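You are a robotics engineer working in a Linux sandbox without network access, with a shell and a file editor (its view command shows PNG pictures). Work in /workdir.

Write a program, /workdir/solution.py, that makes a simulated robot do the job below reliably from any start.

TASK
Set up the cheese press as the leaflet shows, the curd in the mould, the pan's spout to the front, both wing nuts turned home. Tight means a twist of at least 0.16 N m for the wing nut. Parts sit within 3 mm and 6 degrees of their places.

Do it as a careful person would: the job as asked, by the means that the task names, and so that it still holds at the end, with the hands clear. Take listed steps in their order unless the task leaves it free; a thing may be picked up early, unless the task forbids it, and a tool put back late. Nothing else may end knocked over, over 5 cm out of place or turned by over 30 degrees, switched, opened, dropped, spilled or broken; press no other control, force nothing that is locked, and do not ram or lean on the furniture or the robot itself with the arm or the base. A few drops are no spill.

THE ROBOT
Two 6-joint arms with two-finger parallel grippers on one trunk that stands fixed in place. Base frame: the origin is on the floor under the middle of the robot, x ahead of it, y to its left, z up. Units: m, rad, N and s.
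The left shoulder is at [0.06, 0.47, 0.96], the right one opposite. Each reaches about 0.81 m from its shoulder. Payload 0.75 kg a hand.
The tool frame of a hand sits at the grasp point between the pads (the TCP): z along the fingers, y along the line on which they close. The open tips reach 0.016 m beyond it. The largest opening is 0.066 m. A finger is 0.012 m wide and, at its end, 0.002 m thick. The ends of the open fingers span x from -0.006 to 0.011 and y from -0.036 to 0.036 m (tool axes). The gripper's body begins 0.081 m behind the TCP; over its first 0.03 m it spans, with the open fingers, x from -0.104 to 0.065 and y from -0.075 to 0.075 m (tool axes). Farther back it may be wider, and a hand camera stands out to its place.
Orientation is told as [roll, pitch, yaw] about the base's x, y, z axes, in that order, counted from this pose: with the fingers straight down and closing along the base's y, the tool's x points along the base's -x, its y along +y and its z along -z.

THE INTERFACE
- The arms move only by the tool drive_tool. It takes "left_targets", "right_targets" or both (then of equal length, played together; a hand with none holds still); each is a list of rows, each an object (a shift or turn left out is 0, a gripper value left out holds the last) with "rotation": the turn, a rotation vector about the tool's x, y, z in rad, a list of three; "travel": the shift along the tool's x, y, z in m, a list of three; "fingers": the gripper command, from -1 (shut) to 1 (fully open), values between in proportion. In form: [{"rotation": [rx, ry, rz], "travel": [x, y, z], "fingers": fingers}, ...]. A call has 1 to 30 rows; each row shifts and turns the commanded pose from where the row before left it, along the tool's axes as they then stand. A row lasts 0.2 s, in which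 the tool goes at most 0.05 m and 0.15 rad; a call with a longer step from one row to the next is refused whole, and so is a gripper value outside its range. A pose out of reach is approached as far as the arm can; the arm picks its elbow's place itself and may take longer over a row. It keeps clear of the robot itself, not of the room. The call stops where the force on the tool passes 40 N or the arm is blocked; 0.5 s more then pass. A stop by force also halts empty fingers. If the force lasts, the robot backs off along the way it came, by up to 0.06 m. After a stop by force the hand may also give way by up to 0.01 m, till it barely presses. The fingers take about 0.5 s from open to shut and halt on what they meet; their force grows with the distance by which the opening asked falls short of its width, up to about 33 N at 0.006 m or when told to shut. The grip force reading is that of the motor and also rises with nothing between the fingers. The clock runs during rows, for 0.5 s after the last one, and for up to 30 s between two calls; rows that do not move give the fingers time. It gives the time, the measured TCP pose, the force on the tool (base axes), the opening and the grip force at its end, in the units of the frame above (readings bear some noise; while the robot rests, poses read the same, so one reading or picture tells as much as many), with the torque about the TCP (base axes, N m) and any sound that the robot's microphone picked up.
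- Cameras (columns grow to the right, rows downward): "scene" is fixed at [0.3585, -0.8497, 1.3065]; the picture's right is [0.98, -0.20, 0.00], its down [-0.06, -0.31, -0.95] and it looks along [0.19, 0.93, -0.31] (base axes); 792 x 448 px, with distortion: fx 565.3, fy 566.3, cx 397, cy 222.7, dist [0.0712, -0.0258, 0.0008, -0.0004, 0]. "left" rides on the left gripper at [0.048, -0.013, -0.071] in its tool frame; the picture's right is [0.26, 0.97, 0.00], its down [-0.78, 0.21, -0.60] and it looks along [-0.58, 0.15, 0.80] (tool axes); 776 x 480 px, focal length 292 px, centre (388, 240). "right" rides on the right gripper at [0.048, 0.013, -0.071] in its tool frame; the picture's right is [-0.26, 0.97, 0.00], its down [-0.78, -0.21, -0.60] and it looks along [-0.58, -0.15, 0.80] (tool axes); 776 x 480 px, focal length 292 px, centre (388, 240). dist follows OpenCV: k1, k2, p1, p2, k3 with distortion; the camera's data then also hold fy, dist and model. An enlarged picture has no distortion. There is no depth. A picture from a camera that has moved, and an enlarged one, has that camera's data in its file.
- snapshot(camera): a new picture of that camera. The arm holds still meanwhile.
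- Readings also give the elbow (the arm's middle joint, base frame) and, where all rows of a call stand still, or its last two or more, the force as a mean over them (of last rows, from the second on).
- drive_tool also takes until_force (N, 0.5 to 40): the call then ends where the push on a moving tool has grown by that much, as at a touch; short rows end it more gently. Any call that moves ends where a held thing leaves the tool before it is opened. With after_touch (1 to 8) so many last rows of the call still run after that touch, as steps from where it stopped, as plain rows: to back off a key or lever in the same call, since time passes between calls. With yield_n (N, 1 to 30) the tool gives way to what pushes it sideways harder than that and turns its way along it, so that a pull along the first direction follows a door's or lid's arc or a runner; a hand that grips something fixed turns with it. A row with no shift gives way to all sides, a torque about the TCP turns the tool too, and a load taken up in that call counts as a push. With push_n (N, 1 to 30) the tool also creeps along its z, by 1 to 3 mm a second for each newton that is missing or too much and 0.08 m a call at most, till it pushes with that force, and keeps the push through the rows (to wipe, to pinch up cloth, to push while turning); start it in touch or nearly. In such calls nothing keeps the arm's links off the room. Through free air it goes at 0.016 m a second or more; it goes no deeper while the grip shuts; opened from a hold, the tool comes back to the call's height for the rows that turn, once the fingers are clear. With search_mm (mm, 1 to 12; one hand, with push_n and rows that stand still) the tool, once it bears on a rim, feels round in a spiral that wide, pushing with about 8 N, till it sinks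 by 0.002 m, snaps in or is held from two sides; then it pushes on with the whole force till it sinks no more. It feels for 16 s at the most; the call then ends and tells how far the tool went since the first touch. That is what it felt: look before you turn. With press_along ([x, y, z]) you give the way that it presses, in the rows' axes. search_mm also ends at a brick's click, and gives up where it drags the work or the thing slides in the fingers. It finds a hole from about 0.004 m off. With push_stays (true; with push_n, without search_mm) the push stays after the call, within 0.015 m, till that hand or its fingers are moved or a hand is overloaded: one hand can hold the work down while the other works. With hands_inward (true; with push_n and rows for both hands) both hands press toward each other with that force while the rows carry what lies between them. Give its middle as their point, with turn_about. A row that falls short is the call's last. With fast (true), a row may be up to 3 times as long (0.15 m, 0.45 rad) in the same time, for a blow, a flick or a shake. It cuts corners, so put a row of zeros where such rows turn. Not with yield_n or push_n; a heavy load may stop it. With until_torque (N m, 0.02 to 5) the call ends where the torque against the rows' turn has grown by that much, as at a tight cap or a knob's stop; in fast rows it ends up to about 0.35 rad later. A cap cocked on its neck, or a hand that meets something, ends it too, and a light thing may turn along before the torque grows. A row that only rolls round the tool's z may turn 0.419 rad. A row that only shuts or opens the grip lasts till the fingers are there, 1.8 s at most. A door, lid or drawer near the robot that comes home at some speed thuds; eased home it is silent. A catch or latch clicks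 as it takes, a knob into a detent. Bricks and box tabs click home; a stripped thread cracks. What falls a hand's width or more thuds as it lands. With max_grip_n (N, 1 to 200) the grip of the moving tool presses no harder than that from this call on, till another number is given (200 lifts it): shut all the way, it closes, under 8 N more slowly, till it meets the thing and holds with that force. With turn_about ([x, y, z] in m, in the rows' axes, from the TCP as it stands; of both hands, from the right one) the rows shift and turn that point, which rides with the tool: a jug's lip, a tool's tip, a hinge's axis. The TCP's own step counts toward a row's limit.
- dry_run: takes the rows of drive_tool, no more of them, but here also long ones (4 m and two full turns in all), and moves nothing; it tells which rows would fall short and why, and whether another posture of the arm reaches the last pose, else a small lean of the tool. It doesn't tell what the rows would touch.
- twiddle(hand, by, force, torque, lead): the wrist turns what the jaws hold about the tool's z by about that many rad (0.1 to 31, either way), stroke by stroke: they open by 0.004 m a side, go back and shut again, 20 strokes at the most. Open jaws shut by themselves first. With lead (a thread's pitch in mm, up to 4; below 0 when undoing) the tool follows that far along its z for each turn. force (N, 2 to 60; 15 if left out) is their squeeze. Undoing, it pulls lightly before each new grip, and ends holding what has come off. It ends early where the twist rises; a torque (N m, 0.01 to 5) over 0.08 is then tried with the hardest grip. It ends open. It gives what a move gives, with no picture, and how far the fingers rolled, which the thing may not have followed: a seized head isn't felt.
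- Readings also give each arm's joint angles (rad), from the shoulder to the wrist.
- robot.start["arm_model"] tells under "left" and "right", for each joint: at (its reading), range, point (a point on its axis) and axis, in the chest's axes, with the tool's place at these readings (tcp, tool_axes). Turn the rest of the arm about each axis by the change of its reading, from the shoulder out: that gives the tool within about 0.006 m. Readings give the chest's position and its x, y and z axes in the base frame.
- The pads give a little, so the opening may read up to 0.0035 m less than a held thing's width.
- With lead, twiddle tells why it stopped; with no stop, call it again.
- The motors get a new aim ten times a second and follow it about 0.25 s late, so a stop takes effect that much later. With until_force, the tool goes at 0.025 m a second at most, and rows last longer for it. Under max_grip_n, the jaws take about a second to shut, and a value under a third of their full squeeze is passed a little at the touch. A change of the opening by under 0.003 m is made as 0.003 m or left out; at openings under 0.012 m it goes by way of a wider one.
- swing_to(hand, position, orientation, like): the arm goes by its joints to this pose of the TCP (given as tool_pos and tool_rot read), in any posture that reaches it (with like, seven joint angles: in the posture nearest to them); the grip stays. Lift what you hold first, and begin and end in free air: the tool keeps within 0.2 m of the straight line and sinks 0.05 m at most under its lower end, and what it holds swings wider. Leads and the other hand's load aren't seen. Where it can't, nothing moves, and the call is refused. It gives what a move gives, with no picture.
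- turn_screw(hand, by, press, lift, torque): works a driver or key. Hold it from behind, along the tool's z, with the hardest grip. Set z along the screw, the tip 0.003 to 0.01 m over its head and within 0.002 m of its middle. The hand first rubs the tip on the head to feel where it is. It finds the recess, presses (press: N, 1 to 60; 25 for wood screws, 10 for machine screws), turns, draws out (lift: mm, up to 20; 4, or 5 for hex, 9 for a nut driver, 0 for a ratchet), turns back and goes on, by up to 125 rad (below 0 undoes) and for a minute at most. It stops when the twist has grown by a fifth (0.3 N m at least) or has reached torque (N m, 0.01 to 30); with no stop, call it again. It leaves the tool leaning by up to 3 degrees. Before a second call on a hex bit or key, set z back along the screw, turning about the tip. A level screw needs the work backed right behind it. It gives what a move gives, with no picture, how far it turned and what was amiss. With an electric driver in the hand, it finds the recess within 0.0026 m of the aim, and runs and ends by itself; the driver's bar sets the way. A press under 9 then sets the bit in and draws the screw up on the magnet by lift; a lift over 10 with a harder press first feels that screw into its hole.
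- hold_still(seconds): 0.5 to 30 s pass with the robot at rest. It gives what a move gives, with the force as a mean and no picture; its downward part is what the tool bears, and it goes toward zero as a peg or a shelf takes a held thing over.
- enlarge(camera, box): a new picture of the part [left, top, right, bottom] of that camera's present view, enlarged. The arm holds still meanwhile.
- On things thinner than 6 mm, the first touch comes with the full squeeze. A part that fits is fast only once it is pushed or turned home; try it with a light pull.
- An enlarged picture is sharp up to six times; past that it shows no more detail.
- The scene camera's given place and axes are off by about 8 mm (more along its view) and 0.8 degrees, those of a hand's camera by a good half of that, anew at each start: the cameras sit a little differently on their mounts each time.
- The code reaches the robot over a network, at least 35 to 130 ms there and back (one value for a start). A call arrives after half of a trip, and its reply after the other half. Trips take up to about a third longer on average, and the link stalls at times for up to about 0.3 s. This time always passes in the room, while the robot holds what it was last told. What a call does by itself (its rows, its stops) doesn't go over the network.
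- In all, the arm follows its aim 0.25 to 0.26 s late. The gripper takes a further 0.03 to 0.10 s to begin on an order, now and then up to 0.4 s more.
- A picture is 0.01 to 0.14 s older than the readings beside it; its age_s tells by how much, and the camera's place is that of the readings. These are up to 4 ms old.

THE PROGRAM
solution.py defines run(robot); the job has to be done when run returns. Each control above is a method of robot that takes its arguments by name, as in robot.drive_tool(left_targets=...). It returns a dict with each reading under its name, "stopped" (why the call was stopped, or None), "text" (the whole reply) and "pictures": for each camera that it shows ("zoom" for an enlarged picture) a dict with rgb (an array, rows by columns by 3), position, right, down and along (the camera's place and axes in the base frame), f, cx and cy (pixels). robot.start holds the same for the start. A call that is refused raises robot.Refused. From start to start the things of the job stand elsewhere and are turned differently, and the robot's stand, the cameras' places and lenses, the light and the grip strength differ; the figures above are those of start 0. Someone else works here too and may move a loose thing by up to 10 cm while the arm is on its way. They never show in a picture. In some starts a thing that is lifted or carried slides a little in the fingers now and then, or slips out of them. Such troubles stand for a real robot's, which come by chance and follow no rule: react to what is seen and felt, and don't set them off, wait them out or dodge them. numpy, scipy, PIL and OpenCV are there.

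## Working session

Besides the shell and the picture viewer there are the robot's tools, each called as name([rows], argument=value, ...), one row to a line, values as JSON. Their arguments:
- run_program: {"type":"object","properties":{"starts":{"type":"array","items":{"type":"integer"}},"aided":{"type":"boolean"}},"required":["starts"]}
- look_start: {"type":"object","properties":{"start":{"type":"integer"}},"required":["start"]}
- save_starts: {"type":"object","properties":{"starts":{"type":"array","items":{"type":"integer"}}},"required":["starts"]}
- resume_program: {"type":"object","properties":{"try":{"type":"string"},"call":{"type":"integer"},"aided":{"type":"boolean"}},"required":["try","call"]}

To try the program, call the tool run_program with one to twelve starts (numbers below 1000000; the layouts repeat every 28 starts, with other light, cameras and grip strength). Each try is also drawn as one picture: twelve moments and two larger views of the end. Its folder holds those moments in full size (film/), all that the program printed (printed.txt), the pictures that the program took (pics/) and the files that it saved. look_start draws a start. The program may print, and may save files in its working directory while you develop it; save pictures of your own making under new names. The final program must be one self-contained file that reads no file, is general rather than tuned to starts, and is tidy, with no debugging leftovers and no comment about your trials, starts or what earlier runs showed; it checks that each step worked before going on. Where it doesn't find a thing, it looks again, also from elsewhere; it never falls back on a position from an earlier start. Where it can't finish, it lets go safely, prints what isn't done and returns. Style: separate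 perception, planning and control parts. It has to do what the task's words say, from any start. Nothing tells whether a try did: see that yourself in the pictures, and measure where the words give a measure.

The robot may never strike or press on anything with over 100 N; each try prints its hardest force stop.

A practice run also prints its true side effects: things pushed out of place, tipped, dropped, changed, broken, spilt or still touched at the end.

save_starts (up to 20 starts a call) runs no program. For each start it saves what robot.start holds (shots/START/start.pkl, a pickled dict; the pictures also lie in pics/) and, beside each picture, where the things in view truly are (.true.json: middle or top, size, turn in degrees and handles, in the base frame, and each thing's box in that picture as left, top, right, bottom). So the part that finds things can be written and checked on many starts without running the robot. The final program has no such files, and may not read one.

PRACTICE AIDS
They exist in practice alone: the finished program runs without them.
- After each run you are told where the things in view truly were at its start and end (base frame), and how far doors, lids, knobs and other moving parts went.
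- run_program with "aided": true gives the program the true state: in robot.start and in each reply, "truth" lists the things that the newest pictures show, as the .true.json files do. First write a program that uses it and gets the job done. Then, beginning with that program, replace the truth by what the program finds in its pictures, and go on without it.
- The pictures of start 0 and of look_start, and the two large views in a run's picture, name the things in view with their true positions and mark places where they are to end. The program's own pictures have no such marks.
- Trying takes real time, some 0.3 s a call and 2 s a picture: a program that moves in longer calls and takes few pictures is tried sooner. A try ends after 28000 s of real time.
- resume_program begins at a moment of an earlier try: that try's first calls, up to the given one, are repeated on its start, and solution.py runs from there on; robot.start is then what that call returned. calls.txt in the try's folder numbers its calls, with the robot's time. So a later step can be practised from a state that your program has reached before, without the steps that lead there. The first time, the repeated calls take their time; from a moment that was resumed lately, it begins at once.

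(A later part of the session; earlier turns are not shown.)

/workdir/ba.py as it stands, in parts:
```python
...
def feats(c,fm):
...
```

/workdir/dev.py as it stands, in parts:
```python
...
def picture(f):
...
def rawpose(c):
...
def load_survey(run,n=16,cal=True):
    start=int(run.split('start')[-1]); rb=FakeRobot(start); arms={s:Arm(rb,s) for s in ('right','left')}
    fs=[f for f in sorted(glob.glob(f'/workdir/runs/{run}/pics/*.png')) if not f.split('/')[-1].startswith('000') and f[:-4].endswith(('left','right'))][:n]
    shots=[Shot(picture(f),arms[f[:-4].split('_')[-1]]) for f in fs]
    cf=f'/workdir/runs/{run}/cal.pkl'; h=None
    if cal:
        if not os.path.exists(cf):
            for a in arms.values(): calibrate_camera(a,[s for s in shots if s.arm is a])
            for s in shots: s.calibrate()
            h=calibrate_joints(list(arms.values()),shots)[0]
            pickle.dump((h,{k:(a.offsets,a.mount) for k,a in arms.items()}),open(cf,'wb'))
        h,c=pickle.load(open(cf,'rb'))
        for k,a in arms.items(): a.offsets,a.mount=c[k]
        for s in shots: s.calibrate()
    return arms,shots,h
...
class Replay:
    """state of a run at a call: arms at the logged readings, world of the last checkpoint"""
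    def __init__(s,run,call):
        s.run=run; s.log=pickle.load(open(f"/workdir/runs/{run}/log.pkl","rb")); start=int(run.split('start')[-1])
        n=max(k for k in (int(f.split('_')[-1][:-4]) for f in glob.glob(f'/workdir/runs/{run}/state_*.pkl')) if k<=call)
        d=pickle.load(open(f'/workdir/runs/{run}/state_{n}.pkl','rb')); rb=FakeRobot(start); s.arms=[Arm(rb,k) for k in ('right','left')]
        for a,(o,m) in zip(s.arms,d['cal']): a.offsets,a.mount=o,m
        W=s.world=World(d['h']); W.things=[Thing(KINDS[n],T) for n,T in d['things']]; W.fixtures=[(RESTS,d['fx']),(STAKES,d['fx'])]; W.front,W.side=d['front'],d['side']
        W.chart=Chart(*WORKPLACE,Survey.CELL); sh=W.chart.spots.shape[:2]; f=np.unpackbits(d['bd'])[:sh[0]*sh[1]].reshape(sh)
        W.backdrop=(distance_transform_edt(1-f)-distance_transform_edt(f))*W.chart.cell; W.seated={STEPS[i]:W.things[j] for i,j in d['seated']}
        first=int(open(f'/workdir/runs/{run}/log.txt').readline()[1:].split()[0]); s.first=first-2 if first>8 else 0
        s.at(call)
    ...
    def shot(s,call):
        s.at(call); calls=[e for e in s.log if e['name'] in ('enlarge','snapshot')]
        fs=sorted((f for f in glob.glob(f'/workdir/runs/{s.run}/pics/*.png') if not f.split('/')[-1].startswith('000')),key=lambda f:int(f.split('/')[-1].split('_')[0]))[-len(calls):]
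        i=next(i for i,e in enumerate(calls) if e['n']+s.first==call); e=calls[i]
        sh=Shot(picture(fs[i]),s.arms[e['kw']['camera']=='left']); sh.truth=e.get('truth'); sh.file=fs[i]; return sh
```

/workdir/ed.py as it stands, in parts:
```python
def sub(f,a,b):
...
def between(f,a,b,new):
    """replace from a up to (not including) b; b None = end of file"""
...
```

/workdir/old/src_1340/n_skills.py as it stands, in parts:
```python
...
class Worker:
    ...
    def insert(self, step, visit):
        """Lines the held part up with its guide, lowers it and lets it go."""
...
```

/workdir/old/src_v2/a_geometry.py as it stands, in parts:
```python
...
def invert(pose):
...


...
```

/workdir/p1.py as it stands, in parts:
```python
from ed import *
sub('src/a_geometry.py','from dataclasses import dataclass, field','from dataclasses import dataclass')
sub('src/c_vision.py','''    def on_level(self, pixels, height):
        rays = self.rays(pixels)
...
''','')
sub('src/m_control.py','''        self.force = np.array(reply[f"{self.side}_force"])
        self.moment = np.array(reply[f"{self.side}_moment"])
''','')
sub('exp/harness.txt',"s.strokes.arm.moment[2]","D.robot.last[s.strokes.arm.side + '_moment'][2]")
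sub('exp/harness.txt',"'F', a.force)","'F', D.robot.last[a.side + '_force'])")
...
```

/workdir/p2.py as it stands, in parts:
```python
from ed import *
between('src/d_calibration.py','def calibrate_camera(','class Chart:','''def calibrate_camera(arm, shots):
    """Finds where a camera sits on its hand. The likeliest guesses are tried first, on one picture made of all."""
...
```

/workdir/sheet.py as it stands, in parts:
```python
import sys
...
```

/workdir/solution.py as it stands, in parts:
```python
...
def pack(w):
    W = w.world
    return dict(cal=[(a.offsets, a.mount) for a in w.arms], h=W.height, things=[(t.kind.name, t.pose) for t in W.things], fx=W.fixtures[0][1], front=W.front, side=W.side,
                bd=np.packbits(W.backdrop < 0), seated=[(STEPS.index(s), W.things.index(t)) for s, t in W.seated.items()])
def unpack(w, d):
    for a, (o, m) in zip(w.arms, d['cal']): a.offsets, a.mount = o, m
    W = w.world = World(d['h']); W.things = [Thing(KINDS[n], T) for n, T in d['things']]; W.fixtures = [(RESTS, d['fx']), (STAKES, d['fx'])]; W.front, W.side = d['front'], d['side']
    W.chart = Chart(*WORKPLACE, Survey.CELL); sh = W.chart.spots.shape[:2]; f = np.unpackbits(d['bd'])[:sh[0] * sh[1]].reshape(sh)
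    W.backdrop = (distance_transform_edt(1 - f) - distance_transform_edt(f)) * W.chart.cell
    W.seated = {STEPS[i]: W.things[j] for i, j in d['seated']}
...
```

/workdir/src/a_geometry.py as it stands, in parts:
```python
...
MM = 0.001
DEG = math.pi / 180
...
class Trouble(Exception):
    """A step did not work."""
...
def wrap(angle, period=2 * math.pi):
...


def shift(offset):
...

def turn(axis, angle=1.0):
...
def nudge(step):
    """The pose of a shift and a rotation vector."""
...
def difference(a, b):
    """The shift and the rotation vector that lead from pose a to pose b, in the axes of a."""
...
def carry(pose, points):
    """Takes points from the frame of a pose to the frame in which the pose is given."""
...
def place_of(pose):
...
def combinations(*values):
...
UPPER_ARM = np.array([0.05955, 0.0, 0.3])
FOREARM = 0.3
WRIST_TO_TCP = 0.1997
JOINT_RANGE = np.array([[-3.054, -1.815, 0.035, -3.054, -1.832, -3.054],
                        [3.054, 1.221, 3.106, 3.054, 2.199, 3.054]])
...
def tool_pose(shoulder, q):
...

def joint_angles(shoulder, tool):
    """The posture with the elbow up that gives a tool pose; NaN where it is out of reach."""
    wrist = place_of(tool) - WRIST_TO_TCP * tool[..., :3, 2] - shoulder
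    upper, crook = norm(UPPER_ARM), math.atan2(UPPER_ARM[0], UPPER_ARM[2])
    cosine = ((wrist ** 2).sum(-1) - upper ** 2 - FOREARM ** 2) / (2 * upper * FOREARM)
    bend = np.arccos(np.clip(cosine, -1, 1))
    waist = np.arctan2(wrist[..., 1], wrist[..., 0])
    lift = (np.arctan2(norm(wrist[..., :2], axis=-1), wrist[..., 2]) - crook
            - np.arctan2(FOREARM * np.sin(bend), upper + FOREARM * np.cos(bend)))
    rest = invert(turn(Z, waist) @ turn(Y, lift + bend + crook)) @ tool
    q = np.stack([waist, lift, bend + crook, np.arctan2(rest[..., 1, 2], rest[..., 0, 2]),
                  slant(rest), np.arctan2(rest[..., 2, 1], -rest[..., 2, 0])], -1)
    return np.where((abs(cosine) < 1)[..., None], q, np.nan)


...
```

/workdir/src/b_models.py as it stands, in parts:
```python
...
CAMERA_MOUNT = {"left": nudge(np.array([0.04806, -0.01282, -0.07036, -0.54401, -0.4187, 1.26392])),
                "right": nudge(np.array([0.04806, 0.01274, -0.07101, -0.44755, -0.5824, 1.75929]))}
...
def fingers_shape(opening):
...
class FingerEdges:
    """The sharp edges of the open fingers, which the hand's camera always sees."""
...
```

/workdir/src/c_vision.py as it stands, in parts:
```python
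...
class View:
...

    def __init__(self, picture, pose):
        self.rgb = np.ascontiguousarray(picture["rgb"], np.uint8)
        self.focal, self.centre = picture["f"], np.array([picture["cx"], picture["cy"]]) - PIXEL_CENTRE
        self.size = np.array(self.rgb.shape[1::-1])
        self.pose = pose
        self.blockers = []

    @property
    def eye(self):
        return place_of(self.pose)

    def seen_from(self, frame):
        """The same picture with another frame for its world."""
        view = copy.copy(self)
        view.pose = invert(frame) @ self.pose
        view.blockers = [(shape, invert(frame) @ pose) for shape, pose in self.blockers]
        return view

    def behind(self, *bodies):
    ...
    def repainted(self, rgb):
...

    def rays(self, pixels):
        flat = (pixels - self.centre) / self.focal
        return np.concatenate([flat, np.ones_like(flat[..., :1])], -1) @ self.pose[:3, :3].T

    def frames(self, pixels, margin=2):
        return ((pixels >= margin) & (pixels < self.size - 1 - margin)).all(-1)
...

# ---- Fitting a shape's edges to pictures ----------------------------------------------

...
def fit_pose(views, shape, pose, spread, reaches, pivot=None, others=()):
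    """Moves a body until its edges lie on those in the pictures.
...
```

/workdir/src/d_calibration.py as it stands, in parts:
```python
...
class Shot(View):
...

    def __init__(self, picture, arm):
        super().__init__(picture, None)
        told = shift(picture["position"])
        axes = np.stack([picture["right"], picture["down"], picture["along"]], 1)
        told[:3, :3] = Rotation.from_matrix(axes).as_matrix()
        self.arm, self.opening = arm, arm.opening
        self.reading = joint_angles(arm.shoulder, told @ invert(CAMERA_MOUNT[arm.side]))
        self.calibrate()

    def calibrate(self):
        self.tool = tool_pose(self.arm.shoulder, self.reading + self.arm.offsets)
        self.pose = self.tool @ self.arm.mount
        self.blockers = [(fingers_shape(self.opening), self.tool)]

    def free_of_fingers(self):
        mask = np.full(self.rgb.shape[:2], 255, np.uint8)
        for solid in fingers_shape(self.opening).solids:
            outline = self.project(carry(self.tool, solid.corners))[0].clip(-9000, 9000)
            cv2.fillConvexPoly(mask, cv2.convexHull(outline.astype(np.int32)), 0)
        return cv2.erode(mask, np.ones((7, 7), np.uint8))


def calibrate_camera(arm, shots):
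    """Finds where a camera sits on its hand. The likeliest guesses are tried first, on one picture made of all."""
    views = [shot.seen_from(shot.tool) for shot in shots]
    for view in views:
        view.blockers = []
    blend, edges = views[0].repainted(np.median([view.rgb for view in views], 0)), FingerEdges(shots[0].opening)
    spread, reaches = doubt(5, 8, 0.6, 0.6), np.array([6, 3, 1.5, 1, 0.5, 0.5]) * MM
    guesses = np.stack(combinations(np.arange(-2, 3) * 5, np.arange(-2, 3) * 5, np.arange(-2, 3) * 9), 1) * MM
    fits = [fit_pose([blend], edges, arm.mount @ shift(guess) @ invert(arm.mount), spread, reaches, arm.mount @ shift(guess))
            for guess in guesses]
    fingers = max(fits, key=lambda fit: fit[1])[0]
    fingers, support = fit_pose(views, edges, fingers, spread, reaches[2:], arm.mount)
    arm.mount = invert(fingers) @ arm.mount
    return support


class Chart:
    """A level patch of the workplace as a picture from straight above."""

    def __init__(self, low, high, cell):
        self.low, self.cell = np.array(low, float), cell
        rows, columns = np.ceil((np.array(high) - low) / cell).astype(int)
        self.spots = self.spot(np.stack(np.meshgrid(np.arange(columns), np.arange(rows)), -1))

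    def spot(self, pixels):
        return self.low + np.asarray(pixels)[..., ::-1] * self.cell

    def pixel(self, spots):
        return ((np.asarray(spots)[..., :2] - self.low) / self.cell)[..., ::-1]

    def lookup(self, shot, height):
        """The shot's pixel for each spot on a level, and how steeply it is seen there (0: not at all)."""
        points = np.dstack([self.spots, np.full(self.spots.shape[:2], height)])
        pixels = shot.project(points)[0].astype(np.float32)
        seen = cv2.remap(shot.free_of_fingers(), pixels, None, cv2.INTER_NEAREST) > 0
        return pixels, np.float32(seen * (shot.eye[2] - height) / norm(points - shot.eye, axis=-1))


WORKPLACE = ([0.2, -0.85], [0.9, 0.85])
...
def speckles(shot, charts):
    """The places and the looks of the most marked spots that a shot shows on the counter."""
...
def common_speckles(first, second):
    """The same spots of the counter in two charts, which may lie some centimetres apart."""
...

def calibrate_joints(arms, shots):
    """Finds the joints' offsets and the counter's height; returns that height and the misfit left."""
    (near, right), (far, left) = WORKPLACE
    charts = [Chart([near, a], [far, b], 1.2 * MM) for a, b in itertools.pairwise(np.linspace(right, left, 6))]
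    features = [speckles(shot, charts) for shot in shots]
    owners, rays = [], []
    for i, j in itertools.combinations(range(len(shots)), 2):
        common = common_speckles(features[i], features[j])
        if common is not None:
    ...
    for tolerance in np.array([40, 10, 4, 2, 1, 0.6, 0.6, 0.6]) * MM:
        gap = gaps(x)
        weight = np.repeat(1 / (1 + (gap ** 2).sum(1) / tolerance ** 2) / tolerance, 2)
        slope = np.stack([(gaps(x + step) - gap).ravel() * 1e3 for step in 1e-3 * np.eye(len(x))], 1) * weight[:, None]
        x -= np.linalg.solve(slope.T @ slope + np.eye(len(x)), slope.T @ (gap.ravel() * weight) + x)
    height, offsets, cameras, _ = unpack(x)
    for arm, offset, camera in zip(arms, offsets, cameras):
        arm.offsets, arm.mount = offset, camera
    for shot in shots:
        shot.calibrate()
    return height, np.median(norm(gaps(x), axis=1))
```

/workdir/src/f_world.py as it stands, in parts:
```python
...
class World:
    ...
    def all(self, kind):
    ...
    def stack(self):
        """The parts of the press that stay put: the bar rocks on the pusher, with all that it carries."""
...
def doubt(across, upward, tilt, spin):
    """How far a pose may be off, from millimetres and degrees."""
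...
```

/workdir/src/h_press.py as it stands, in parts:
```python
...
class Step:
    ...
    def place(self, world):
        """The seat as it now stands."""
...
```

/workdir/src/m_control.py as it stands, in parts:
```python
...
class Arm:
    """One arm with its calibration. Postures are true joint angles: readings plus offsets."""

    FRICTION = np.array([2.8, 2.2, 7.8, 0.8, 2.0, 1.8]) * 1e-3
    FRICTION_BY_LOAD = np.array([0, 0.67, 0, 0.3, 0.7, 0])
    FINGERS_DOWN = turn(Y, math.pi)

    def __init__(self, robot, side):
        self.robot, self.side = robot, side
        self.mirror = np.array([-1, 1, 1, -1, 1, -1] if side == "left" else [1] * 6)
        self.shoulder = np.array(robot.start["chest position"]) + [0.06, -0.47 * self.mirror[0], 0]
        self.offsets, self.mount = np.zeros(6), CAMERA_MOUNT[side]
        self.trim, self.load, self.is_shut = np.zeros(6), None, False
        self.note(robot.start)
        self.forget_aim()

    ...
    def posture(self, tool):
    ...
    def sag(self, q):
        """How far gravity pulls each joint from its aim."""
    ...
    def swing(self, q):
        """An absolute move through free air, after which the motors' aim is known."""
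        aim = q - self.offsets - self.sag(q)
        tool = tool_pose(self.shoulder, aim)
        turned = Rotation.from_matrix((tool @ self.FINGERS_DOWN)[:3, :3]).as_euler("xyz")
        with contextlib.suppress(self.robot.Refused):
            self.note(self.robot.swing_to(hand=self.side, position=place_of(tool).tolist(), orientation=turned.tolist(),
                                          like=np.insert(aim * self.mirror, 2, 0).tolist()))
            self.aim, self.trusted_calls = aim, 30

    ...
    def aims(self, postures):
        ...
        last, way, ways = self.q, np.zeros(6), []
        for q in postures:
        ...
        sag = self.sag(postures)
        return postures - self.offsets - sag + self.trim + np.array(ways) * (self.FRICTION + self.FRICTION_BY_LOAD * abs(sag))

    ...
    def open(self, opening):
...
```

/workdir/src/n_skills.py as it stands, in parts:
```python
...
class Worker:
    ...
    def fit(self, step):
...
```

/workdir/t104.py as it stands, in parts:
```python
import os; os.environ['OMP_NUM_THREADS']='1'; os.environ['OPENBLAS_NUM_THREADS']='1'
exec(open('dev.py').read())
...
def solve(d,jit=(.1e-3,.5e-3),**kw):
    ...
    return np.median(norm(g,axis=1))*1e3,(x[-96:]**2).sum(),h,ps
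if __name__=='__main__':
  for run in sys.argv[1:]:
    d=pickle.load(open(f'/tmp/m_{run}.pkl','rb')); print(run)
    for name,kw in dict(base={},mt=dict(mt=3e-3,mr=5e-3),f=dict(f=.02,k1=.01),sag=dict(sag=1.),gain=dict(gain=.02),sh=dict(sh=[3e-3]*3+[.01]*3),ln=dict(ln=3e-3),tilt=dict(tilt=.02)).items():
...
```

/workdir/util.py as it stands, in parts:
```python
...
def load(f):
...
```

View /tmp/s.jpg

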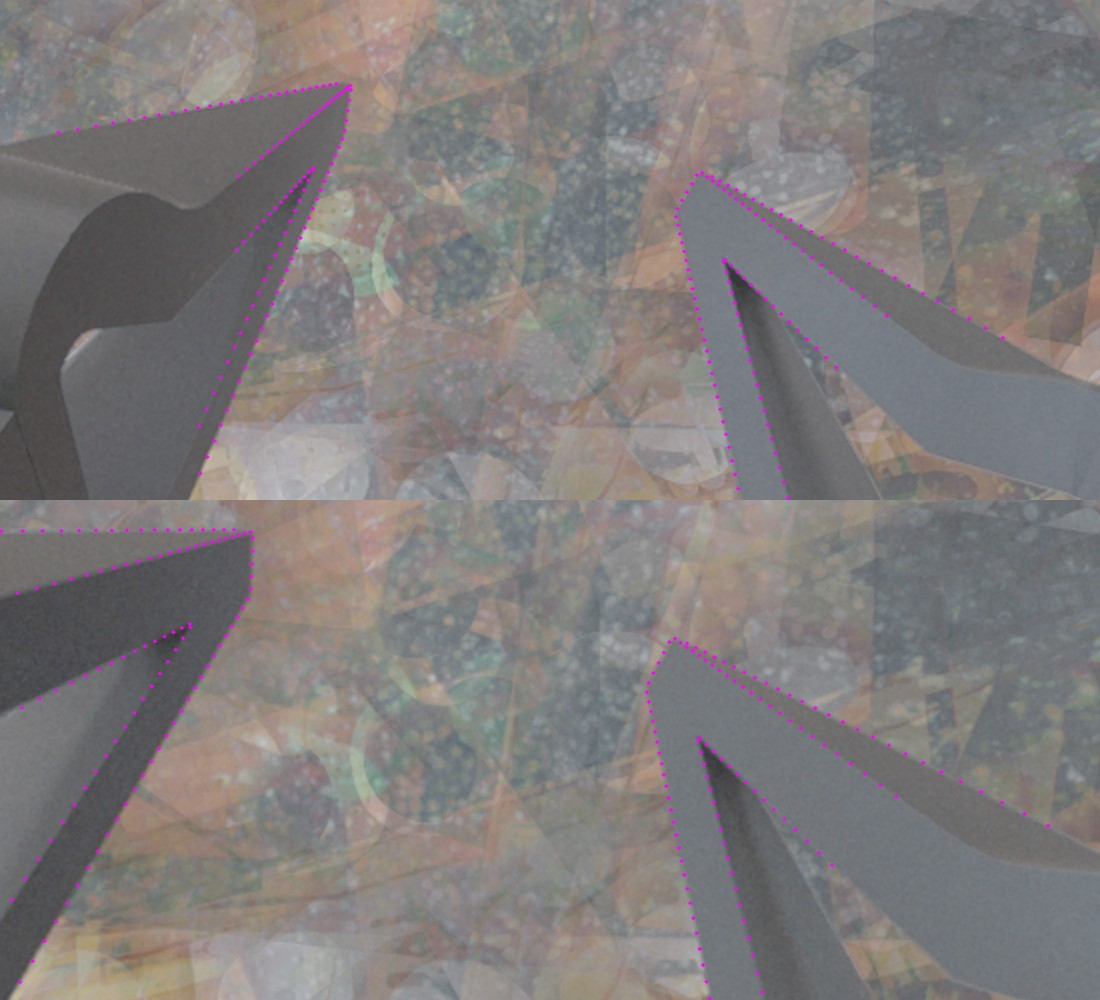

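```bash
cd /workdir; cat > t107.py <<'E'
exec(open('t104.py').read().split("if __name__")[0])
np.set_printoptions(precision=1,suppress=True,linewidth=220)
fk0=fk; MODE=['exact']; CUR={}
def lin(sh,r,off,p):
    T=fk0(sh,r,p); out=T.copy(); d=np.zeros((len(r),6))
    for j in range(6):
        T2=fk0(sh,r+1e-6*np.eye(6)[j],p); d[:,:3]+=(place_of(T2)-place_of(T))/1e-6*off[j]
        d[:,3:]+=Rotation.from_matrix(T2[:,:3,:3]@T[:,:3,:3].swapaxes(1,2)).as_rotvec()/1e-6*off[j]
    return d
def fk(sh,q,p):
    if MODE[0]=='exact': return fk0(sh,q,p)
    r=q-p['off']; T=fk0(sh,r,p).copy(); d=lin(sh,r if MODE[0]=='lin' else q,p['off'],p)
    T[:,:3,3]+=d[:,:3]; T[:,:3,:3]=Rotation.from_rotvec(d[:,3:]).as_matrix()@T[:,:3,:3]; return T
S=[3e-3]*3+[.01]*3
for run in sys.argv[1:]:
    d=pickle.load(open(f'/tmp/m_{run}.pkl','rb')); print(run)
    for mode in ('lin','inv'):
      MODE[0]=mode
      for kw in ({},dict(sh=S)):
        m,c,h,ps=solve(d,**kw); print('  %-4s%-8s %.2f %3.0f'%(mode,','.join(kw),m,c),*[np.concatenate([p[k] for k in ['off']+[k for k in kw if k!='off']])*1e3 for p in ps],flush=True)
E
(python3 t107.py 035_start52 > /tmp/a.txt 2>&1 &) ; python3 t107.py 035_start37; sleep 1; cat /tmp/a.txt; cat > t108.py <<'E'
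exec(open('dev.py').read())
for run in sys.argv[1:]:
    R=Replay(run,60); calls=[e['n'] for e in R.log if e['name']=='snapshot']
    print(run,*[difference(tool_pose(s.arm.shoulder,s.arm.reading)@CAMERA_MOUNT[s.arm.side],tool_pose(s.arm.shoulder,s.reading)@CAMERA_MOUNT[s.arm.side])*np.repeat([1e3,1/DEG],3) for s in (R.shot(c) for c in (calls[2],calls[10],calls[13]))])
E
python3 t108.py 035_start{42,37,28,52,47}
```

```text
035_start37
  lin          0.66 189 [-16.7  -3.2 -10.6  93.7  19.4  15.3] [-10.5   3.   -1.5  77.6  69.3  19.7]
  lin sh       0.32 181 [-18.   -4.2  -9.2  90.9  19.4  13.3  -2.5  -1.8   0.    8.4   8.9  -2.3] [-47.1   7.5  -5.1  76.3  68.   19.8   2.5   1.8  -0.1   5.5  -5.6  29. ]
  inv          0.62 263 [-17.   -6.7  -5.9  93.8  17.8  18.9] [-10.5   2.   -0.2  77.4  67.4  25.3]
  inv sh       0.31 187 [-14.   -8.3  -4.6  91.2  18.   17.1   1.2  -1.4  -0.3   7.5   9.6   1.2] [  3.1   4.9  -3.1  76.   66.6  23.6  -1.2   1.4   0.2   7.8  -3.7 -14. ]
035_start52
  lin          0.34 137 [ 31.    0.1   6.6 -38.2 -53.4   3.2] [ 32.1  -2.5   1.9 -46.7  36.1  19. ]
  lin sh       0.28  61 [ 17.8   4.5   2.4 -36.7 -53.4   5.5  -2.1  -1.6   0.6  -3.2  -3.3   9.9] [ 15.2  -3.5   2.  -45.   36.3  21.3   2.1   1.6  -0.7  -4.7   4.6  11.9]
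  inv          0.34 157 [ 30.7  -1.1   8.9 -39.  -52.8   5.8] [ 31.9  -3.    3.3 -45.6  36.9  19.7]
  inv sh       0.27  49 [ 21.8   2.6   4.5 -37.8 -53.1   7.   -1.4  -1.3   0.6  -3.3  -2.6   6.6] [ 21.1  -4.    3.  -44.1  37.2  20.7   1.4   1.3  -0.6  -4.7   4.8   7.8]
035_start42 [ 0.23  0.34 -0.06 -0.04 -0.15  0.02] [ 0.45 -0.1   4.52  0.01 -0.08  0.07] [ 0.62  0.34  4.63 -0.01 -0.11  0.1 ]
035_start37 [-0.07 -0.13 -0.06 -0.04 -0.07  0.09] [-0.25  0.79  0.16 -0.02 -0.12  0.09] [-0.06  0.68  0.07 -0.03 -0.05  0.11]
035_start28 [-0.33 -0.28  0.21  0.08 -0.03 -0.02] [-0.13  0.72 -0.18  0.17  0.    0.01] [ 0.09  0.8  -0.08  0.06 -0.05  0.11]
035_start52 [-0.21 -0.2  -0.11 -0.   -0.07 -0.01] [ 0.2   0.52 -0.04  0.01 -0.11 -0.03] [ 0.66  0.69  0.42 -0.06 -0.13  0.08]
035_start47 [-0.59 -0.4   0.11  0.05  0.1   0.07] [-0.28  0.98  0.12  0.11  0.08 -0.04] [0.1  0.92 0.06 0.05 0.06 0.06]
```

save_starts(starts=[42,56,57,58,59,60,61,62,63,64,65,66])

```text
shots/42: start.pkl, pics/000_scene.true.json, pics/000_right.true.json, pics/000_left.true.json
shots/56: start.pkl, pics/000_scene.true.json, pics/000_right.true.json, pics/000_left.true.json
shots/57: start.pkl, pics/000_scene.true.json, pics/000_right.true.json, pics/000_left.true.json
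shots/58: start.pkl, pics/000_scene.true.json, pics/000_right.true.json, pics/000_left.true.json
shots/59: start.pkl, pics/000_scene.true.json, pics/000_right.true.json, pics/000_left.true.json
shots/60: start.pkl, pics/000_scene.true.json, pics/000_right.true.json, pics/000_left.true.json
shots/61: start.pkl, pics/000_scene.true.json, pics/000_right.true.json, pics/000_left.true.json
shots/62: start.pkl, pics/000_scene.true.json, pics/000_right.true.json, pics/000_left.true.json
shots/63: start.pkl, pics/000_scene.true.json, pics/000_right.true.json, pics/000_left.true.json
shots/64: start.pkl, pics/000_scene.true.json, pics/000_right.true.json, pics/000_left.true.json
shots/65: start.pkl, pics/000_scene.true.json, pics/000_right.true.json, pics/000_left.true.json
shots/66: start.pkl, pics/000_scene.true.json, pics/000_right.true.json, pics/000_left.true.json
```

```bash
cd /workdir; cat > t109.py <<'E'
exec(open('dev.py').read())
class R: pass
rows=[]
for f in sorted(glob.glob('shots/*/start.pkl'),key=lambda f:int(f.split('/')[1])):
    r=R(); r.start=pickle.load(open(f,'rb')); out=[]
    for side in ('right','left'):
        a=Arm(r,side); out+=[*difference(tool_pose(a.shoulder,a.reading)@CAMERA_MOUNT[side],rawpose(r.start['pictures'][side]))*np.repeat([1e3,1/DEG],3)]
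    rows.append(out); p=r.start['pictures']
    if abs(np.array(out)).max()>.5 or int(f.split('/')[1])>27: print(f.split('/')[1],np.array(out),p['left']['f'],p['left']['cx'],p['right']['f'],p['left']['rgb'].shape,r.start['chest position'])
print('median',np.median(rows,0)); print('mad',1.5*np.median(abs(rows-np.median(rows,0)),0))
lg=pickle.load(open('runs/035_start42/log.pkl','rb')); print([ (e['name'],[k for k in e]) for e in lg if e['name']=='snapshot'][0])
E
python3 t109.py
```

```text
2 [-0.06 -0.14 -0.53 -0.01  0.02  0.03 -0.29 -0.34  0.1  -0.06  0.06  0.01] 292.2 388.0 292.2 (480, 776, 3) [-0.0, -0.0, 0.9601]
8 [ 0.05  0.53  0.   -0.04  0.14 -0.03  0.76  0.1   0.07  0.    0.09 -0.03] 292.2 388.0 292.2 (480, 776, 3) [-0.0, 0.0001, 0.96]
10 [ 0.1   0.03  0.04  0.03 -0.08  0.1   0.16  0.35  1.48  0.04 -0.03  0.09] 292.2 388.0 292.2 (480, 776, 3) [0.0001, -0.0001, 0.96]
13 [-0.43  0.16  0.26  0.04  0.1   0.15  0.24  0.74  0.55  0.08  0.09  0.11] 292.2 388.0 292.2 (480, 776, 3) [0.0001, -0.0001, 0.9601]
18 [-0.09 -0.21 -0.32  0.05  0.03  0.08 -0.63 -0.44 -0.24  0.02  0.05  0.03] 292.2 388.0 292.2 (480, 776, 3) [-0.0001, -0.0, 0.9601]
21 [ 0.01 -0.26 -0.55 -0.01  0.02 -0.03 -0.36  0.15  0.02  0.02 -0.08  0.06] 292.2 388.0 292.2 (480, 776, 3) [-0.0002, -0.0, 0.9601]
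22 [ 0.16  0.15  0.18 -0.11  0.04 -0.09  0.55  0.05 -0.1  -0.03 -0.11 -0.09] 292.2 388.0 292.2 (480, 776, 3) [-0.0001, 0.0001, 0.9601]
25 [ 0.09  0.37  0.41 -0.11 -0.01  0.01  0.52  0.45  0.12 -0.05  0.    0.01] 292.2 388.0 292.2 (480, 776, 3) [-0.0001, 0.0001, 0.9601]
26 [ 0.6   0.05  0.02 -0.04 -0.04 -0.03  0.14 -0.27 -0.63  0.05  0.03 -0.01] 292.2 388.0 292.2 (480, 776, 3) [-0.0, -0.0001, 0.9601]
27 [-0.35 -0.29 -0.34  0.01  0.11  0.02 -0.27 -0.    0.53 -0.01  0.06  0.1 ] 292.2 388.0 292.2 (480, 776, 3) [0.0, -0.0, 0.9599]
42 [-0.36  0.09 -0.56  0.01  0.09  0.12 -0.37  0.44  4.42 -0.04  0.05  0.1 ] 292.2 388.0 292.2 (480, 776, 3) [-0.0002, -0.0, 0.96]
56 [ 0.41  0.   -0.09 -0.03  0.01  0.04  0.14 -0.2  -0.18  0.02 -0.08  0.01] 292.2 388.0 292.2 (480, 776, 3) [0.0001, -0.0001, 0.9602]
57 [-0.07  0.49  0.1  -0.05  0.01 -0.11  0.56  0.29  0.14 -0.02 -0.04 -0.04] 292.2 388.0 292.2 (480, 776, 3) [-0.0003, -0.0, 0.96]
58 [ 0.04  0.03  0.19 -0.03 -0.06  0.06 -0.13 -0.39 -0.53  0.01 -0.    0.02] 292.2 388.0 292.2 (480, 776, 3) [0.0, -0.0, 0.9602]
59 [ 0.46  0.46  0.23 -0.09  0.05  0.02  0.56 -0.23  0.12 -0.09 -0.08  0.  ] 292.2 388.0 292.2 (480, 776, 3) [-0.0001, -0.0001, 0.9601]
60 [ 0.42  0.18  0.07 -0.    0.01  0.01 -0.04 -0.34 -0.24  0.04  0.04 -0.01] 292.2 388.0 292.2 (480, 776, 3) [0.0001, -0.0, 0.96]
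61 [ 0.22  0.02 -0.25 -0.09  0.1   0.04  0.14 -2.17 -0.05 -0.1   0.06  0.01] 292.2 388.0 292.2 (480, 776, 3) [-0.0001, 0.0, 0.9599]
62 [-0.25 -0.02 -0.   -0.04  0.08 -0.07 -0.07  0.32  0.05  0.09  0.02 -0.11] 292.2 388.0 292.2 (480, 776, 3) [0.0, 0.0002, 0.9601]
63 [-0.31 -0.15 -0.1  -0.05 -0.04  0.07 -0.3   0.07  0.29  0.07 -0.05  0.01] 292.2 388.0 292.2 (480, 776, 3) [-0.0, 0.0002, 0.9599]
64 [-0.38  0.31  0.1  -0.01  0.   -0.06 -0.03  0.66  0.49 -0.02 -0.09  0.05] 292.2 388.0 292.2 (480, 776, 3) [0.0, 0.0002, 0.96]
65 [ 0.08 -0.56 -0.09 -0.02  0.03 -0.03 -0.29  0.25  0.03  0.07  0.04 -0.03] 292.2 388.0 292.2 (480, 776, 3) [0.0, 0.0001, 0.96]
66 [ 0.16  0.13  0.21  0.    0.1   0.04  0.22  0.02  0.12 -0.11  0.03  0.01] 292.2 388.0 292.2 (480, 776, 3) [0.0001, -0.0001, 0.9599]
median [ 0.07  0.05  0.06 -0.03  0.01  0.01  0.15 -0.04  0.    0.01 -0.03  0.01]
mad [0.39 0.31 0.23 0.05 0.07 0.06 0.37 0.44 0.19 0.05 0.08 0.05]
('snapshot', ['stopped', 'text', 'taken', 'truth', 'pictures', 'n', 'name', 'kw', 'real', 'wall'])
```

```bash
cd /workdir; cp -r src old/src_035; cat > p3.py <<'E'
from ed import *
sub('src/c_vision.py','''    def rays(self, pixels):
        flat = (pixels - self.centre) / self.focal
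        return np.concatenate([flat, np.ones_like(flat[..., :1])], -1) @ self.pose[:3, :3].T

''','')
sub('src/a_geometry.py','''def joint_angles(shoulder, tool):''','''def flawed_tool_pose(shoulder, q, flaws):
    """The tool's pose if each joint sits askew by a small step, which also holds the offset of its reading."""
    pose = shift(shoulder)
    for joint, link in enumerate([0 * Z, UPPER_ARM, FOREARM * Z, 0 * Z, 0 * Z, WRIST_TO_TCP * Z]):
        pose = pose @ nudge(flaws[..., joint, :]) @ turn(JOINT_AXES[joint], q[..., joint]) @ shift(link)
    return pose


def joint_angles(shoulder, tool):''')
sub('src/a_geometry.py','JOINT_RANGE = np','JOINT_AXES = np.array([Z, Y, Y, Z, Y, Z])\nJOINT_RANGE = np')
between('src/d_calibration.py','    def __init__(self, picture, arm):','    def free_of_fingers','''    def __init__(self, picture, arm):
        super().__init__(picture, None)
        self.told = shift(picture["position"])
        axes = np.stack([picture["right"], picture["down"], picture["along"]], 1)
        self.told[:3, :3] = Rotation.from_matrix(axes).as_matrix()
        self.arm, self.opening, self.last_reading = arm, arm.opening, arm.reading
        self.calibrate()

    def calibrate(self):
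        arm = self.arm
        self.reading = joint_angles(arm.shoulder, self.told @ invert(arm.told_mount))
        self.tool = flawed_tool_pose(arm.shoulder, self.reading, arm.flaws)
        self.pose = self.tool @ arm.mount
        self.blockers = [(fingers_shape(self.opening), self.tool)]

''')
between('src/d_calibration.py','def calibrate_camera(','class Chart:','''def calibrate_camera(arm, shots):
    """Finds where a camera is told to sit on its hand, and from the fingers' edges where it does sit."""
    usual = tool_pose(arm.shoulder, np.array([shot.last_reading for shot in shots])) @ arm.mount
    arm.told_mount = arm.mount @ nudge(np.median(difference(usual, np.array([shot.told for shot in shots])), 0))
    views = [shot.seen_from(shot.tool) for shot in shots]
    for view in views:
        view.blockers = []
    blend, edges = views[0].repainted(np.median([view.rgb for view in views], 0)), FingerEdges(shots[0].opening)
    spread, reaches = doubt(5, 8, 0.6, 0.6), np.array([6, 3, 1.5, 1, 0.5, 0.5]) * MM
    guesses = arm.mount @ shift(np.stack(combinations(*np.outer([5, 5, 9], np.arange(-2, 3) * MM)), 1))
    fingers, _ = max((fit_pose([blend], edges, guess @ invert(arm.mount), spread, reaches, guess) for guess in guesses),
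                     key=lambda fit: fit[1])
    arm.mount = invert(fit_pose(views, edges, fingers, spread, reaches[2:], arm.mount)[0]) @ arm.mount
    for shot in shots:
        shot.calibrate()


''')
between('src/d_calibration.py','def calibrate_joints(',None,'''def matched_rays(shots):
    """For each speckle that two shots show: their numbers, and the ray to it in either camera."""
    (near, right), (far, left) = WORKPLACE
    charts = [Chart([near, a], [far, b], 1.2 * MM) for a, b in itertools.pairwise(np.linspace(right, left, 6))]
    features = [speckles(shot, charts) for shot in shots]
    owners, rays = [], []
    for i, j in itertools.combinations(range(len(shots)), 2):
        common = common_speckles(features[i], features[j])
        if common is not None:
            owners += [(i, j)] * len(common[0])
            rays.append([carry(invert(shots[k].pose), np.insert(spots, 2, USUAL_COUNTER_HEIGHT, axis=1))
                         for k, spots in zip((i, j), common)])
    if len(owners) < 200:
        raise Trouble("the counter shows too little pattern to calibrate the arms")
    return np.array(owners).T, np.concatenate(rays, axis=1)


# How far each joint, and then the camera, may be shifted and turned from where it is thought to be.
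FLAW_SPREAD = 1e-3 * np.array([[2, 2, 2, 6, 6, 20], [0.3, 0.3, 0.3, 2, 20, 2], [0.3, 0.3, 0.3, 2, 20, 2],
                               [0.3, 0.3, 0.3, 2, 2, 60], [0.3, 0.3, 0.3, 2, 40, 2], [0.3, 0.3, 0.3, 2, 2, 50],
                               [0.15, 0.15, 0.15, 1.5, 1.5, 1.5]])
SHAKE_SPREAD = np.repeat([0.1e-3, 0.5e-3], 3)


def calibrate_joints(arms, shots):
    """Finds the flaws of the arms with which all shots agree on the counter's speckles; returns the counter's height."""
    owners, rays = matched_rays(shots)
    arm_of, readings = [arms.index(shot.arm) for shot in shots], np.array([shot.reading for shot in shots])
    shoulders, mounts = np.array([arm.shoulder for arm in arms]), np.array([arm.mount for arm in arms])
    spread = np.r_[0.03, np.tile(FLAW_SPREAD.ravel(), len(arms)), np.tile(SHAKE_SPREAD, len(shots))]

    def unpack(x):
        rise, per_arm, per_shot = np.split(x * spread, [1, 1 + len(arms) * FLAW_SPREAD.size])
        per_arm = per_arm.reshape(len(arms), -1, 6)
        return USUAL_COUNTER_HEIGHT + rise[0], per_arm[:, :6], mounts @ nudge(per_arm[:, 6]), nudge(per_shot.reshape(-1, 6))

    def gaps(x):
        height, flaws, cameras, shakes = unpack(x)
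        poses = (flawed_tool_pose(shoulders[arm_of], readings, flaws[arm_of]) @ cameras[arm_of] @ shakes)[owners]
        ways = np.einsum("...ij,...j->...i", poses[..., :3, :3], rays)
        spots = poses[..., :2, 3] + ways[..., :2] * (height - poses[..., 2:3, 3]) / ways[..., 2:]
        return spots[0] - spots[1]

    x = np.zeros(len(spread))
    for tolerance in np.array([40, 10, 4, 2, 1, 0.6, 0.6, 0.6]) * MM:
        gap = gaps(x)
        weight = np.repeat(1 / (1 + (gap ** 2).sum(1) / tolerance ** 2) / tolerance, 2)
        slope = np.stack([(gaps(x + step) - gap).ravel() * 1e3 for step in 1e-3 * np.eye(len(x))], 1) * weight[:, None]
        x -= np.linalg.solve(slope.T @ slope + np.eye(len(x)), slope.T @ (gap.ravel() * weight) + x)
    height, flaws, cameras, _ = unpack(x)
    for arm, flaw, camera in zip(arms, flaws, cameras):
        arm.flaws, arm.mount = flaw, camera
    for shot in shots:
        shot.calibrate()
    return height
''')
sub('src/n_skills.py','''        for shot in shots:
            shot.calibrate()
        height, _ = calibrate_joints(self.arms, shots)
''','''        height = calibrate_joints(self.arms, shots)
''')
sub('src/m_control.py','''Postures are true joint angles: readings plus offsets."""''','''A posture holds the joint angles at which a flawless arm has its tool in the same place."""''')
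sub('src/m_control.py','''        self.offsets, self.mount = np.zeros(6), CAMERA_MOUNT[side]
''','''        self.flaws, self.mount, self.told_mount = np.zeros((6, 6)), CAMERA_MOUNT[side], CAMERA_MOUNT[side]
''')
sub('src/m_control.py','''    @property
    def q(self):
        return self.reading + self.offsets
''','''    def offsets(self, readings):
        """What has to be added to joint readings to get postures."""
        usual = (self.flaws[:, 3:] * JOINT_AXES).sum(1)
        rest = wrap(self.posture(flawed_tool_pose(self.shoulder, readings, self.flaws)) - readings - usual)
        return usual + np.where((abs(rest) < 0.3).all(-1, keepdims=True), rest, 0)

    def readings(self, postures):
        readings = postures
        for _ in range(3):
            readings = postures - self.offsets(readings)
        return readings

    @property
    def q(self):
        return self.reading + self.offsets(self.reading)
''')
sub('src/m_control.py','aim = q - self.offsets - self.sag(q)','aim = self.readings(q) - self.sag(q)')
sub('src/m_control.py','return postures - self.offsets - sag + self.trim','return self.readings(postures) - sag + self.trim')
sub('exp/harness.txt','cal=[(a.offsets, a.mount) for a in w.arms]','cal=[(a.flaws, a.mount, a.told_mount) for a in w.arms]')
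sub('exp/harness.txt',"    for a, (o, m) in zip(w.arms, d['cal']): a.offsets, a.mount = o, m\n","""    for a, c in zip(w.arms, d['cal']):
        if len(c) == 3: a.flaws, a.mount, a.told_mount = c
        else: a.flaws, a.mount = np.c_[np.zeros((6, 3)), JOINT_AXES * c[0][:, None]], c[1]
""")
sub('dev.py',"        for a,(o,m) in zip(s.arms,d['cal']): a.offsets,a.mount=o,m\n","""        for a,c in zip(s.arms,d['cal']):
            if len(c)==3: a.flaws,a.mount,a.told_mount=c
            else: a.flaws,a.mount=np.c_[np.zeros((6,3)),JOINT_AXES*c[0][:,None]],c[1]
""")
sub('dev.py',"for k,a in arms.items(): a.offsets,a.mount=c[k]","for k,a in arms.items(): a.flaws,a.mount=np.c_[np.zeros((6,3)),JOINT_AXES*c[k][0][:,None]],c[k][1]")
E
python3 p3.py; grep -n "def wrap" -A4 src/a_geometry.py; grep -n "def nudge" -A10 src/a_geometry.py; grep -n "def difference" -A8 src/a_geometry.py; grep -n "offsets" src/*.py | grep -v "^src/c_vision\|kin0"
cat > t110.py <<'E'
import os; os.environ['OMP_NUM_THREADS']='1'; os.environ['OPENBLAS_NUM_THREADS']='1'
exec(open('dev.py').read()); cv2.setNumThreads(1)
for run in sys.argv[1:]:
    R=Replay(run,60); arms=R.arms; old=[(a.flaws,a.mount) for a in arms]; oldh=R.world.height
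    calls=[e['n'] for e in R.log if e['name'] in('snapshot','enlarge')]
    for a in arms: a.flaws,a.mount=np.zeros((6,6)),CAMERA_MOUNT[a.side]
    shots=[R.shot(c) for c in calls[:16]]
    for a in arms: calibrate_camera(a,[s for s in shots if s.arm is a])
    m0=[a.mount for a in arms]; owners,rays=matched_rays(shots)
    mr=matched_rays; matched_rays=lambda s:(owners,rays); h=calibrate_joints(arms,shots); matched_rays=mr
    (near, right), (far, left) = WORKPLACE
    charts=[Chart([near,a],[far,b],1.2*MM) for a,b in itertools.pairwise(np.linspace(right,left,6))]
    USUAL_COUNTER_HEIGHT=h; feats=[speckles(s,charts) for s in shots]; later=[]; last=None
    for c in calls[16:]:
        s=R.shot(c)
        if last is not None and abs(s.reading-last).max()<.15 or s.focal>700 or min(abs(s.reading-t.reading).max() for t in shots)<.1: continue
        last=s.reading; k=s.focal/292*.35/(s.eye[2]-h); s2=copy.copy(s); s2.rgb=cv2.GaussianBlur(s.rgb,(0,0),max(.3,.45*k))
        f=speckles(s2,charts); pairs=[]
        for i in range(16):
            cm=common_speckles(f,feats[i])
            if cm is not None: pairs.append((i,*[carry(invert(t.pose),np.insert(sp,2,h,axis=1)) for t,sp in zip((s,shots[i]),cm)]))
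        if len(pairs)>1: later.append((c,arms.index(s.arm),s.told,pairs))
        if len(later)>=30: break
    USUAL_COUNTER_HEIGHT=.91
    pickle.dump(dict(owners=owners,rays=rays,m0=m0,told_mount=[a.told_mount for a in arms],told=[s.told for s in shots],shoulders=[a.shoulder for a in arms],later=later,old=old,oldh=oldh),open(f'/tmp/v_{run}.pkl','wb'))
    print(run,len(later),flush=True)
E
time ( (timeout 280 python3 t110.py 035_start{42,37,52,44} > /tmp/a.txt 2>&1 &) ; timeout 280 python3 t110.py 035_start{28,30,33,35}); cat /tmp/a.txt
```

```text
48:def wrap(angle, period=2 * math.pi):
49-    return (angle + period / 2) % period - period / 2
50-
51-
52-def shift(offset):
66:def nudge(step):
67-    """The pose of a shift and a rotation vector."""
68-    return shift(step[..., :3]) @ turn(step[..., 3:])
69-
70-
71-def difference(a, b):
72-    """The shift and the rotation vector that lead from pose a to pose b, in the axes of a."""
73-    step = invert(a) @ b
74-    spin = Rotation.from_matrix(step[..., :3, :3].reshape(-1, 3, 3)).as_rotvec()
75-    return np.concatenate([step[..., :3, 3], spin.reshape(step.shape[:-2] + (3,))], -1)
76-
71:def difference(a, b):
72-    """The shift and the rotation vector that lead from pose a to pose b, in the axes of a."""
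73-    step = invert(a) @ b
74-    spin = Rotation.from_matrix(step[..., :3, :3].reshape(-1, 3, 3)).as_rotvec()
75-    return np.concatenate([step[..., :3, 3], spin.reshape(step.shape[:-2] + (3,))], -1)
76-
77-
78-def carry(pose, points):
79-    """Takes points from the frame of a pose to the frame in which the pose is given."""
src/g_plan.py:472:    offsets = turn(Z, bearing)[:, :3, 0] * away[:, None] + np.outer(up, Z)
src/g_plan.py:473:    postures = np.r_[[arm.posture(tool)], arm.posture(shift(offsets) @ tool @ turn(Y, pitch))]
src/m_control.py:39:    def offsets(self, readings):
src/m_control.py:48:            readings = postures - self.offsets(readings)
src/m_control.py:53:        return self.reading + self.offsets(self.reading)
035_start28 30
035_start30 30
035_start33 30
035_start35 30
035_start42 5
035_start37 30
035_start52 12
035_start44 20
real	3m8.635s
user	3m4.881s
sys	0m1.655s
```

```bash
cd /workdir; grep -h "left the tool" runs/03[2345]*/log.txt | cut -c1-60 | head -30; grep -l "left the tool" runs/03[2345]*/log.txt; for s in 28 30 33 41; do echo == $s; python3 lg.py 035_start$s -b | grep -B2 -A3 '!!' | cut -c1-150; done
```

```text
#17 t36 r65     !! put_down Stopped the left arm was stopped
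#17 t36 r65    !! set_aside Stopped the left arm was stopped
#17 t36 r65   !! place_base Stopped the left arm was stopped
#143 t274 r491    !! put_down Stopped the left arm was stopp
#143 t274 r491   !! fit Stopped the left arm was stopped: st
#767 t1395 r2759  stroke WING sq 4 {} sweep 48/101 w 45.8>32
#937 t1704 r3421  stroke WING sq 4 {} sweep 88/91 w 45.8>34.
#958 t1736 r3465  stroke WING sq 4 {} sweep 25/25 w 45.4>40.
#972 t1759 r3511  stroke WING sq 9 {} sweep 24/25 w 45.4>24.
#985 t1778 r3555  stroke WING sq 18 {} sweep 16/25 w 45.1>29
#1001 t1800 r3600  stroke WING sq 25 {} sweep 23/25 w 45.0>2
#1008 t1810 r3627  stroke WING sq 33 {} sweep 23/25 w 44.8>0
#1048 t1862 r3749  stroke WING sq 200 {'until_torque': 0.35}
#98 t159 r294    !! take Stopped the left arm was stopped: s
#98 t159 r294   !! fit Stopped the left arm was stopped: sto
#107 t197 r331    !! take Stopped the left arm was stopped: 
#107 t197 r331   !! fit Stopped the left arm was stopped: st
#192 t335 r612    !! take Stopped the left arm was stopped: 
#192 t335 r612   !! fit Stopped the left arm was stopped: st
#68 t108 r195    !! take Stopped the left arm was stopped: s
#68 t108 r195   !! fit Stopped the left arm was stopped: sto
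#860 t1466 r2968  stroke WING sq 4 {} sweep 53/94 w 45.6>24.
#962 t1625 r3322  stroke WING sq 200 {'until_torque': 0.5} s
#145 t230 r428    !! take Stopped the left arm was stopped: 
#145 t230 r428   !! fit Stopped the left arm was stopped: st
#856 t1799 r4231    STROKE WING 0.3 -2/11 h217.6 y115 TRUE z
#150 t284 r989    !! take Stopped the left arm was stopped: 
#150 t284 r989   !! fit Stopped the left arm was stopped: st
#354 t576 r1711    !! run Stopped the left arm was stopped: 
#354 t576 r1711   !! fit Stopped the left arm was stopped: s
runs/032_start1/log.txt
runs/032_start10/log.txt
runs/032_start2/log.txt
runs/032_start3/log.txt
runs/032_start5/log.txt
runs/032_start7/log.txt
runs/032_start8/log.txt
runs/033_start23/log.txt
runs/034_start12/log.txt
runs/034_start13/log.txt
runs/034_start21/log.txt
runs/035_start30/log.txt
runs/035_start33/log.txt
runs/035_start41/log.txt
runs/035_start47/log.txt
== 28
#366 t575 r1289 check_seat right spring off [0 0 0]
#367 t575 r1290 fit step9:washer
#388 t616 r1368 !! take Lost the washer was lost from sight
#388 t616 r1368 find_again washer[437 -12 918] t0
#398 t634 r1399 fit step9:washer
#432 t695 r1501 run left washer off [-40.7 -332.9 -169.8]
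== 30
#162 t271 r664 align step1:grid
#166 t277 r673 fit step2:mould
#169 t283 r681 !! take Lost the mould was lost from sight
#169 t283 r681 find_again mould[361 356 964] t0
#176 t292 r697 fit step2:mould
#185 t303 r715 run left mould off [80.8 198.5 1.9]
--
#525 t842 r1771 check_seat left nut off [0 0 0]
#526 t842 r1773 fit step12:nut
#534 t854 r1792 !! take Stopped the right arm was stopped: stopped in row 5 (right hand): the held thing left the tool; the commanded pose is now 
#535 t855 r1793 find_again nut[350 -307 935] t90
#543 t865 r1812 fit step12:nut
#553 t880 r1836 run right nut off [-29.4 -351.2 -187.6]
== 33
#428 t681 r1510 check_seat left washer off [0 0 0]
#429 t681 r1511 fit step10:washer
#437 t694 r1530 !! take Stopped the right arm was stopped: stopped in row 1 (right hand): the held thing left the tool; the commanded pose is now 
#438 t696 r1532 fit step10:washer
#451 t718 r1566 !! take Lost the washer was lost from sight
#451 t718 r1566 find_again washer[507 -281 935] t0
#458 t727 r1584 fit step10:washer
#467 t742 r1608 !! take Stopped the right arm was stopped: stopped in row 1 (right hand): the held thing left the tool; the commanded pose is now 
#468 t744 r1610 fit step10:washer
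#482 t765 r1646 run right washer off [83.1 -344.3 -163.3]
#490 t780 r1680 HOVER [0.3 -0.7] TRUE (-0 0) z239 t0 y-46
== 41
#436 t710 r1570 check_seat left washer off [0 0 0]
#437 t710 r1571 fit step10:washer
#446 t724 r1595 !! take Stopped the right arm was stopped: stopped in row 4 (right hand): the held thing left the tool; the commanded pose is now 
#447 t725 r1597 fit step10:washer
#463 t749 r1631 !! take Lost the washer was lost from sight
#463 t749 r1631 find_again washer[516 -276 935] t0
#470 t758 r1649 fit step10:washer
#481 t775 r1676 !! take Lost the washer was lost from sight
#481 t775 r1676 find_again washer[516 -276 935] t0
#488 t784 r1693 fit step10:washer
#500 t802 r1721 !! take Lost the washer was lost from sight
#500 t802 r1721 find_again washer[515 -276 935] t0
#507 t811 r1738 fit step10:washer
#516 t826 r1759 !! take Stopped the right arm was stopped: stopped in row 1 (right hand): the held thing left the tool; the commanded pose is now 
#517 t826 r1761 fit step10:washer
#530 t846 r1795 run right washer off [70.2 -333.4 -164.7]
#541 t863 r1836 HOVER [0.3 -0.1] TRUE (2 -2) z239 t0 y-45
```

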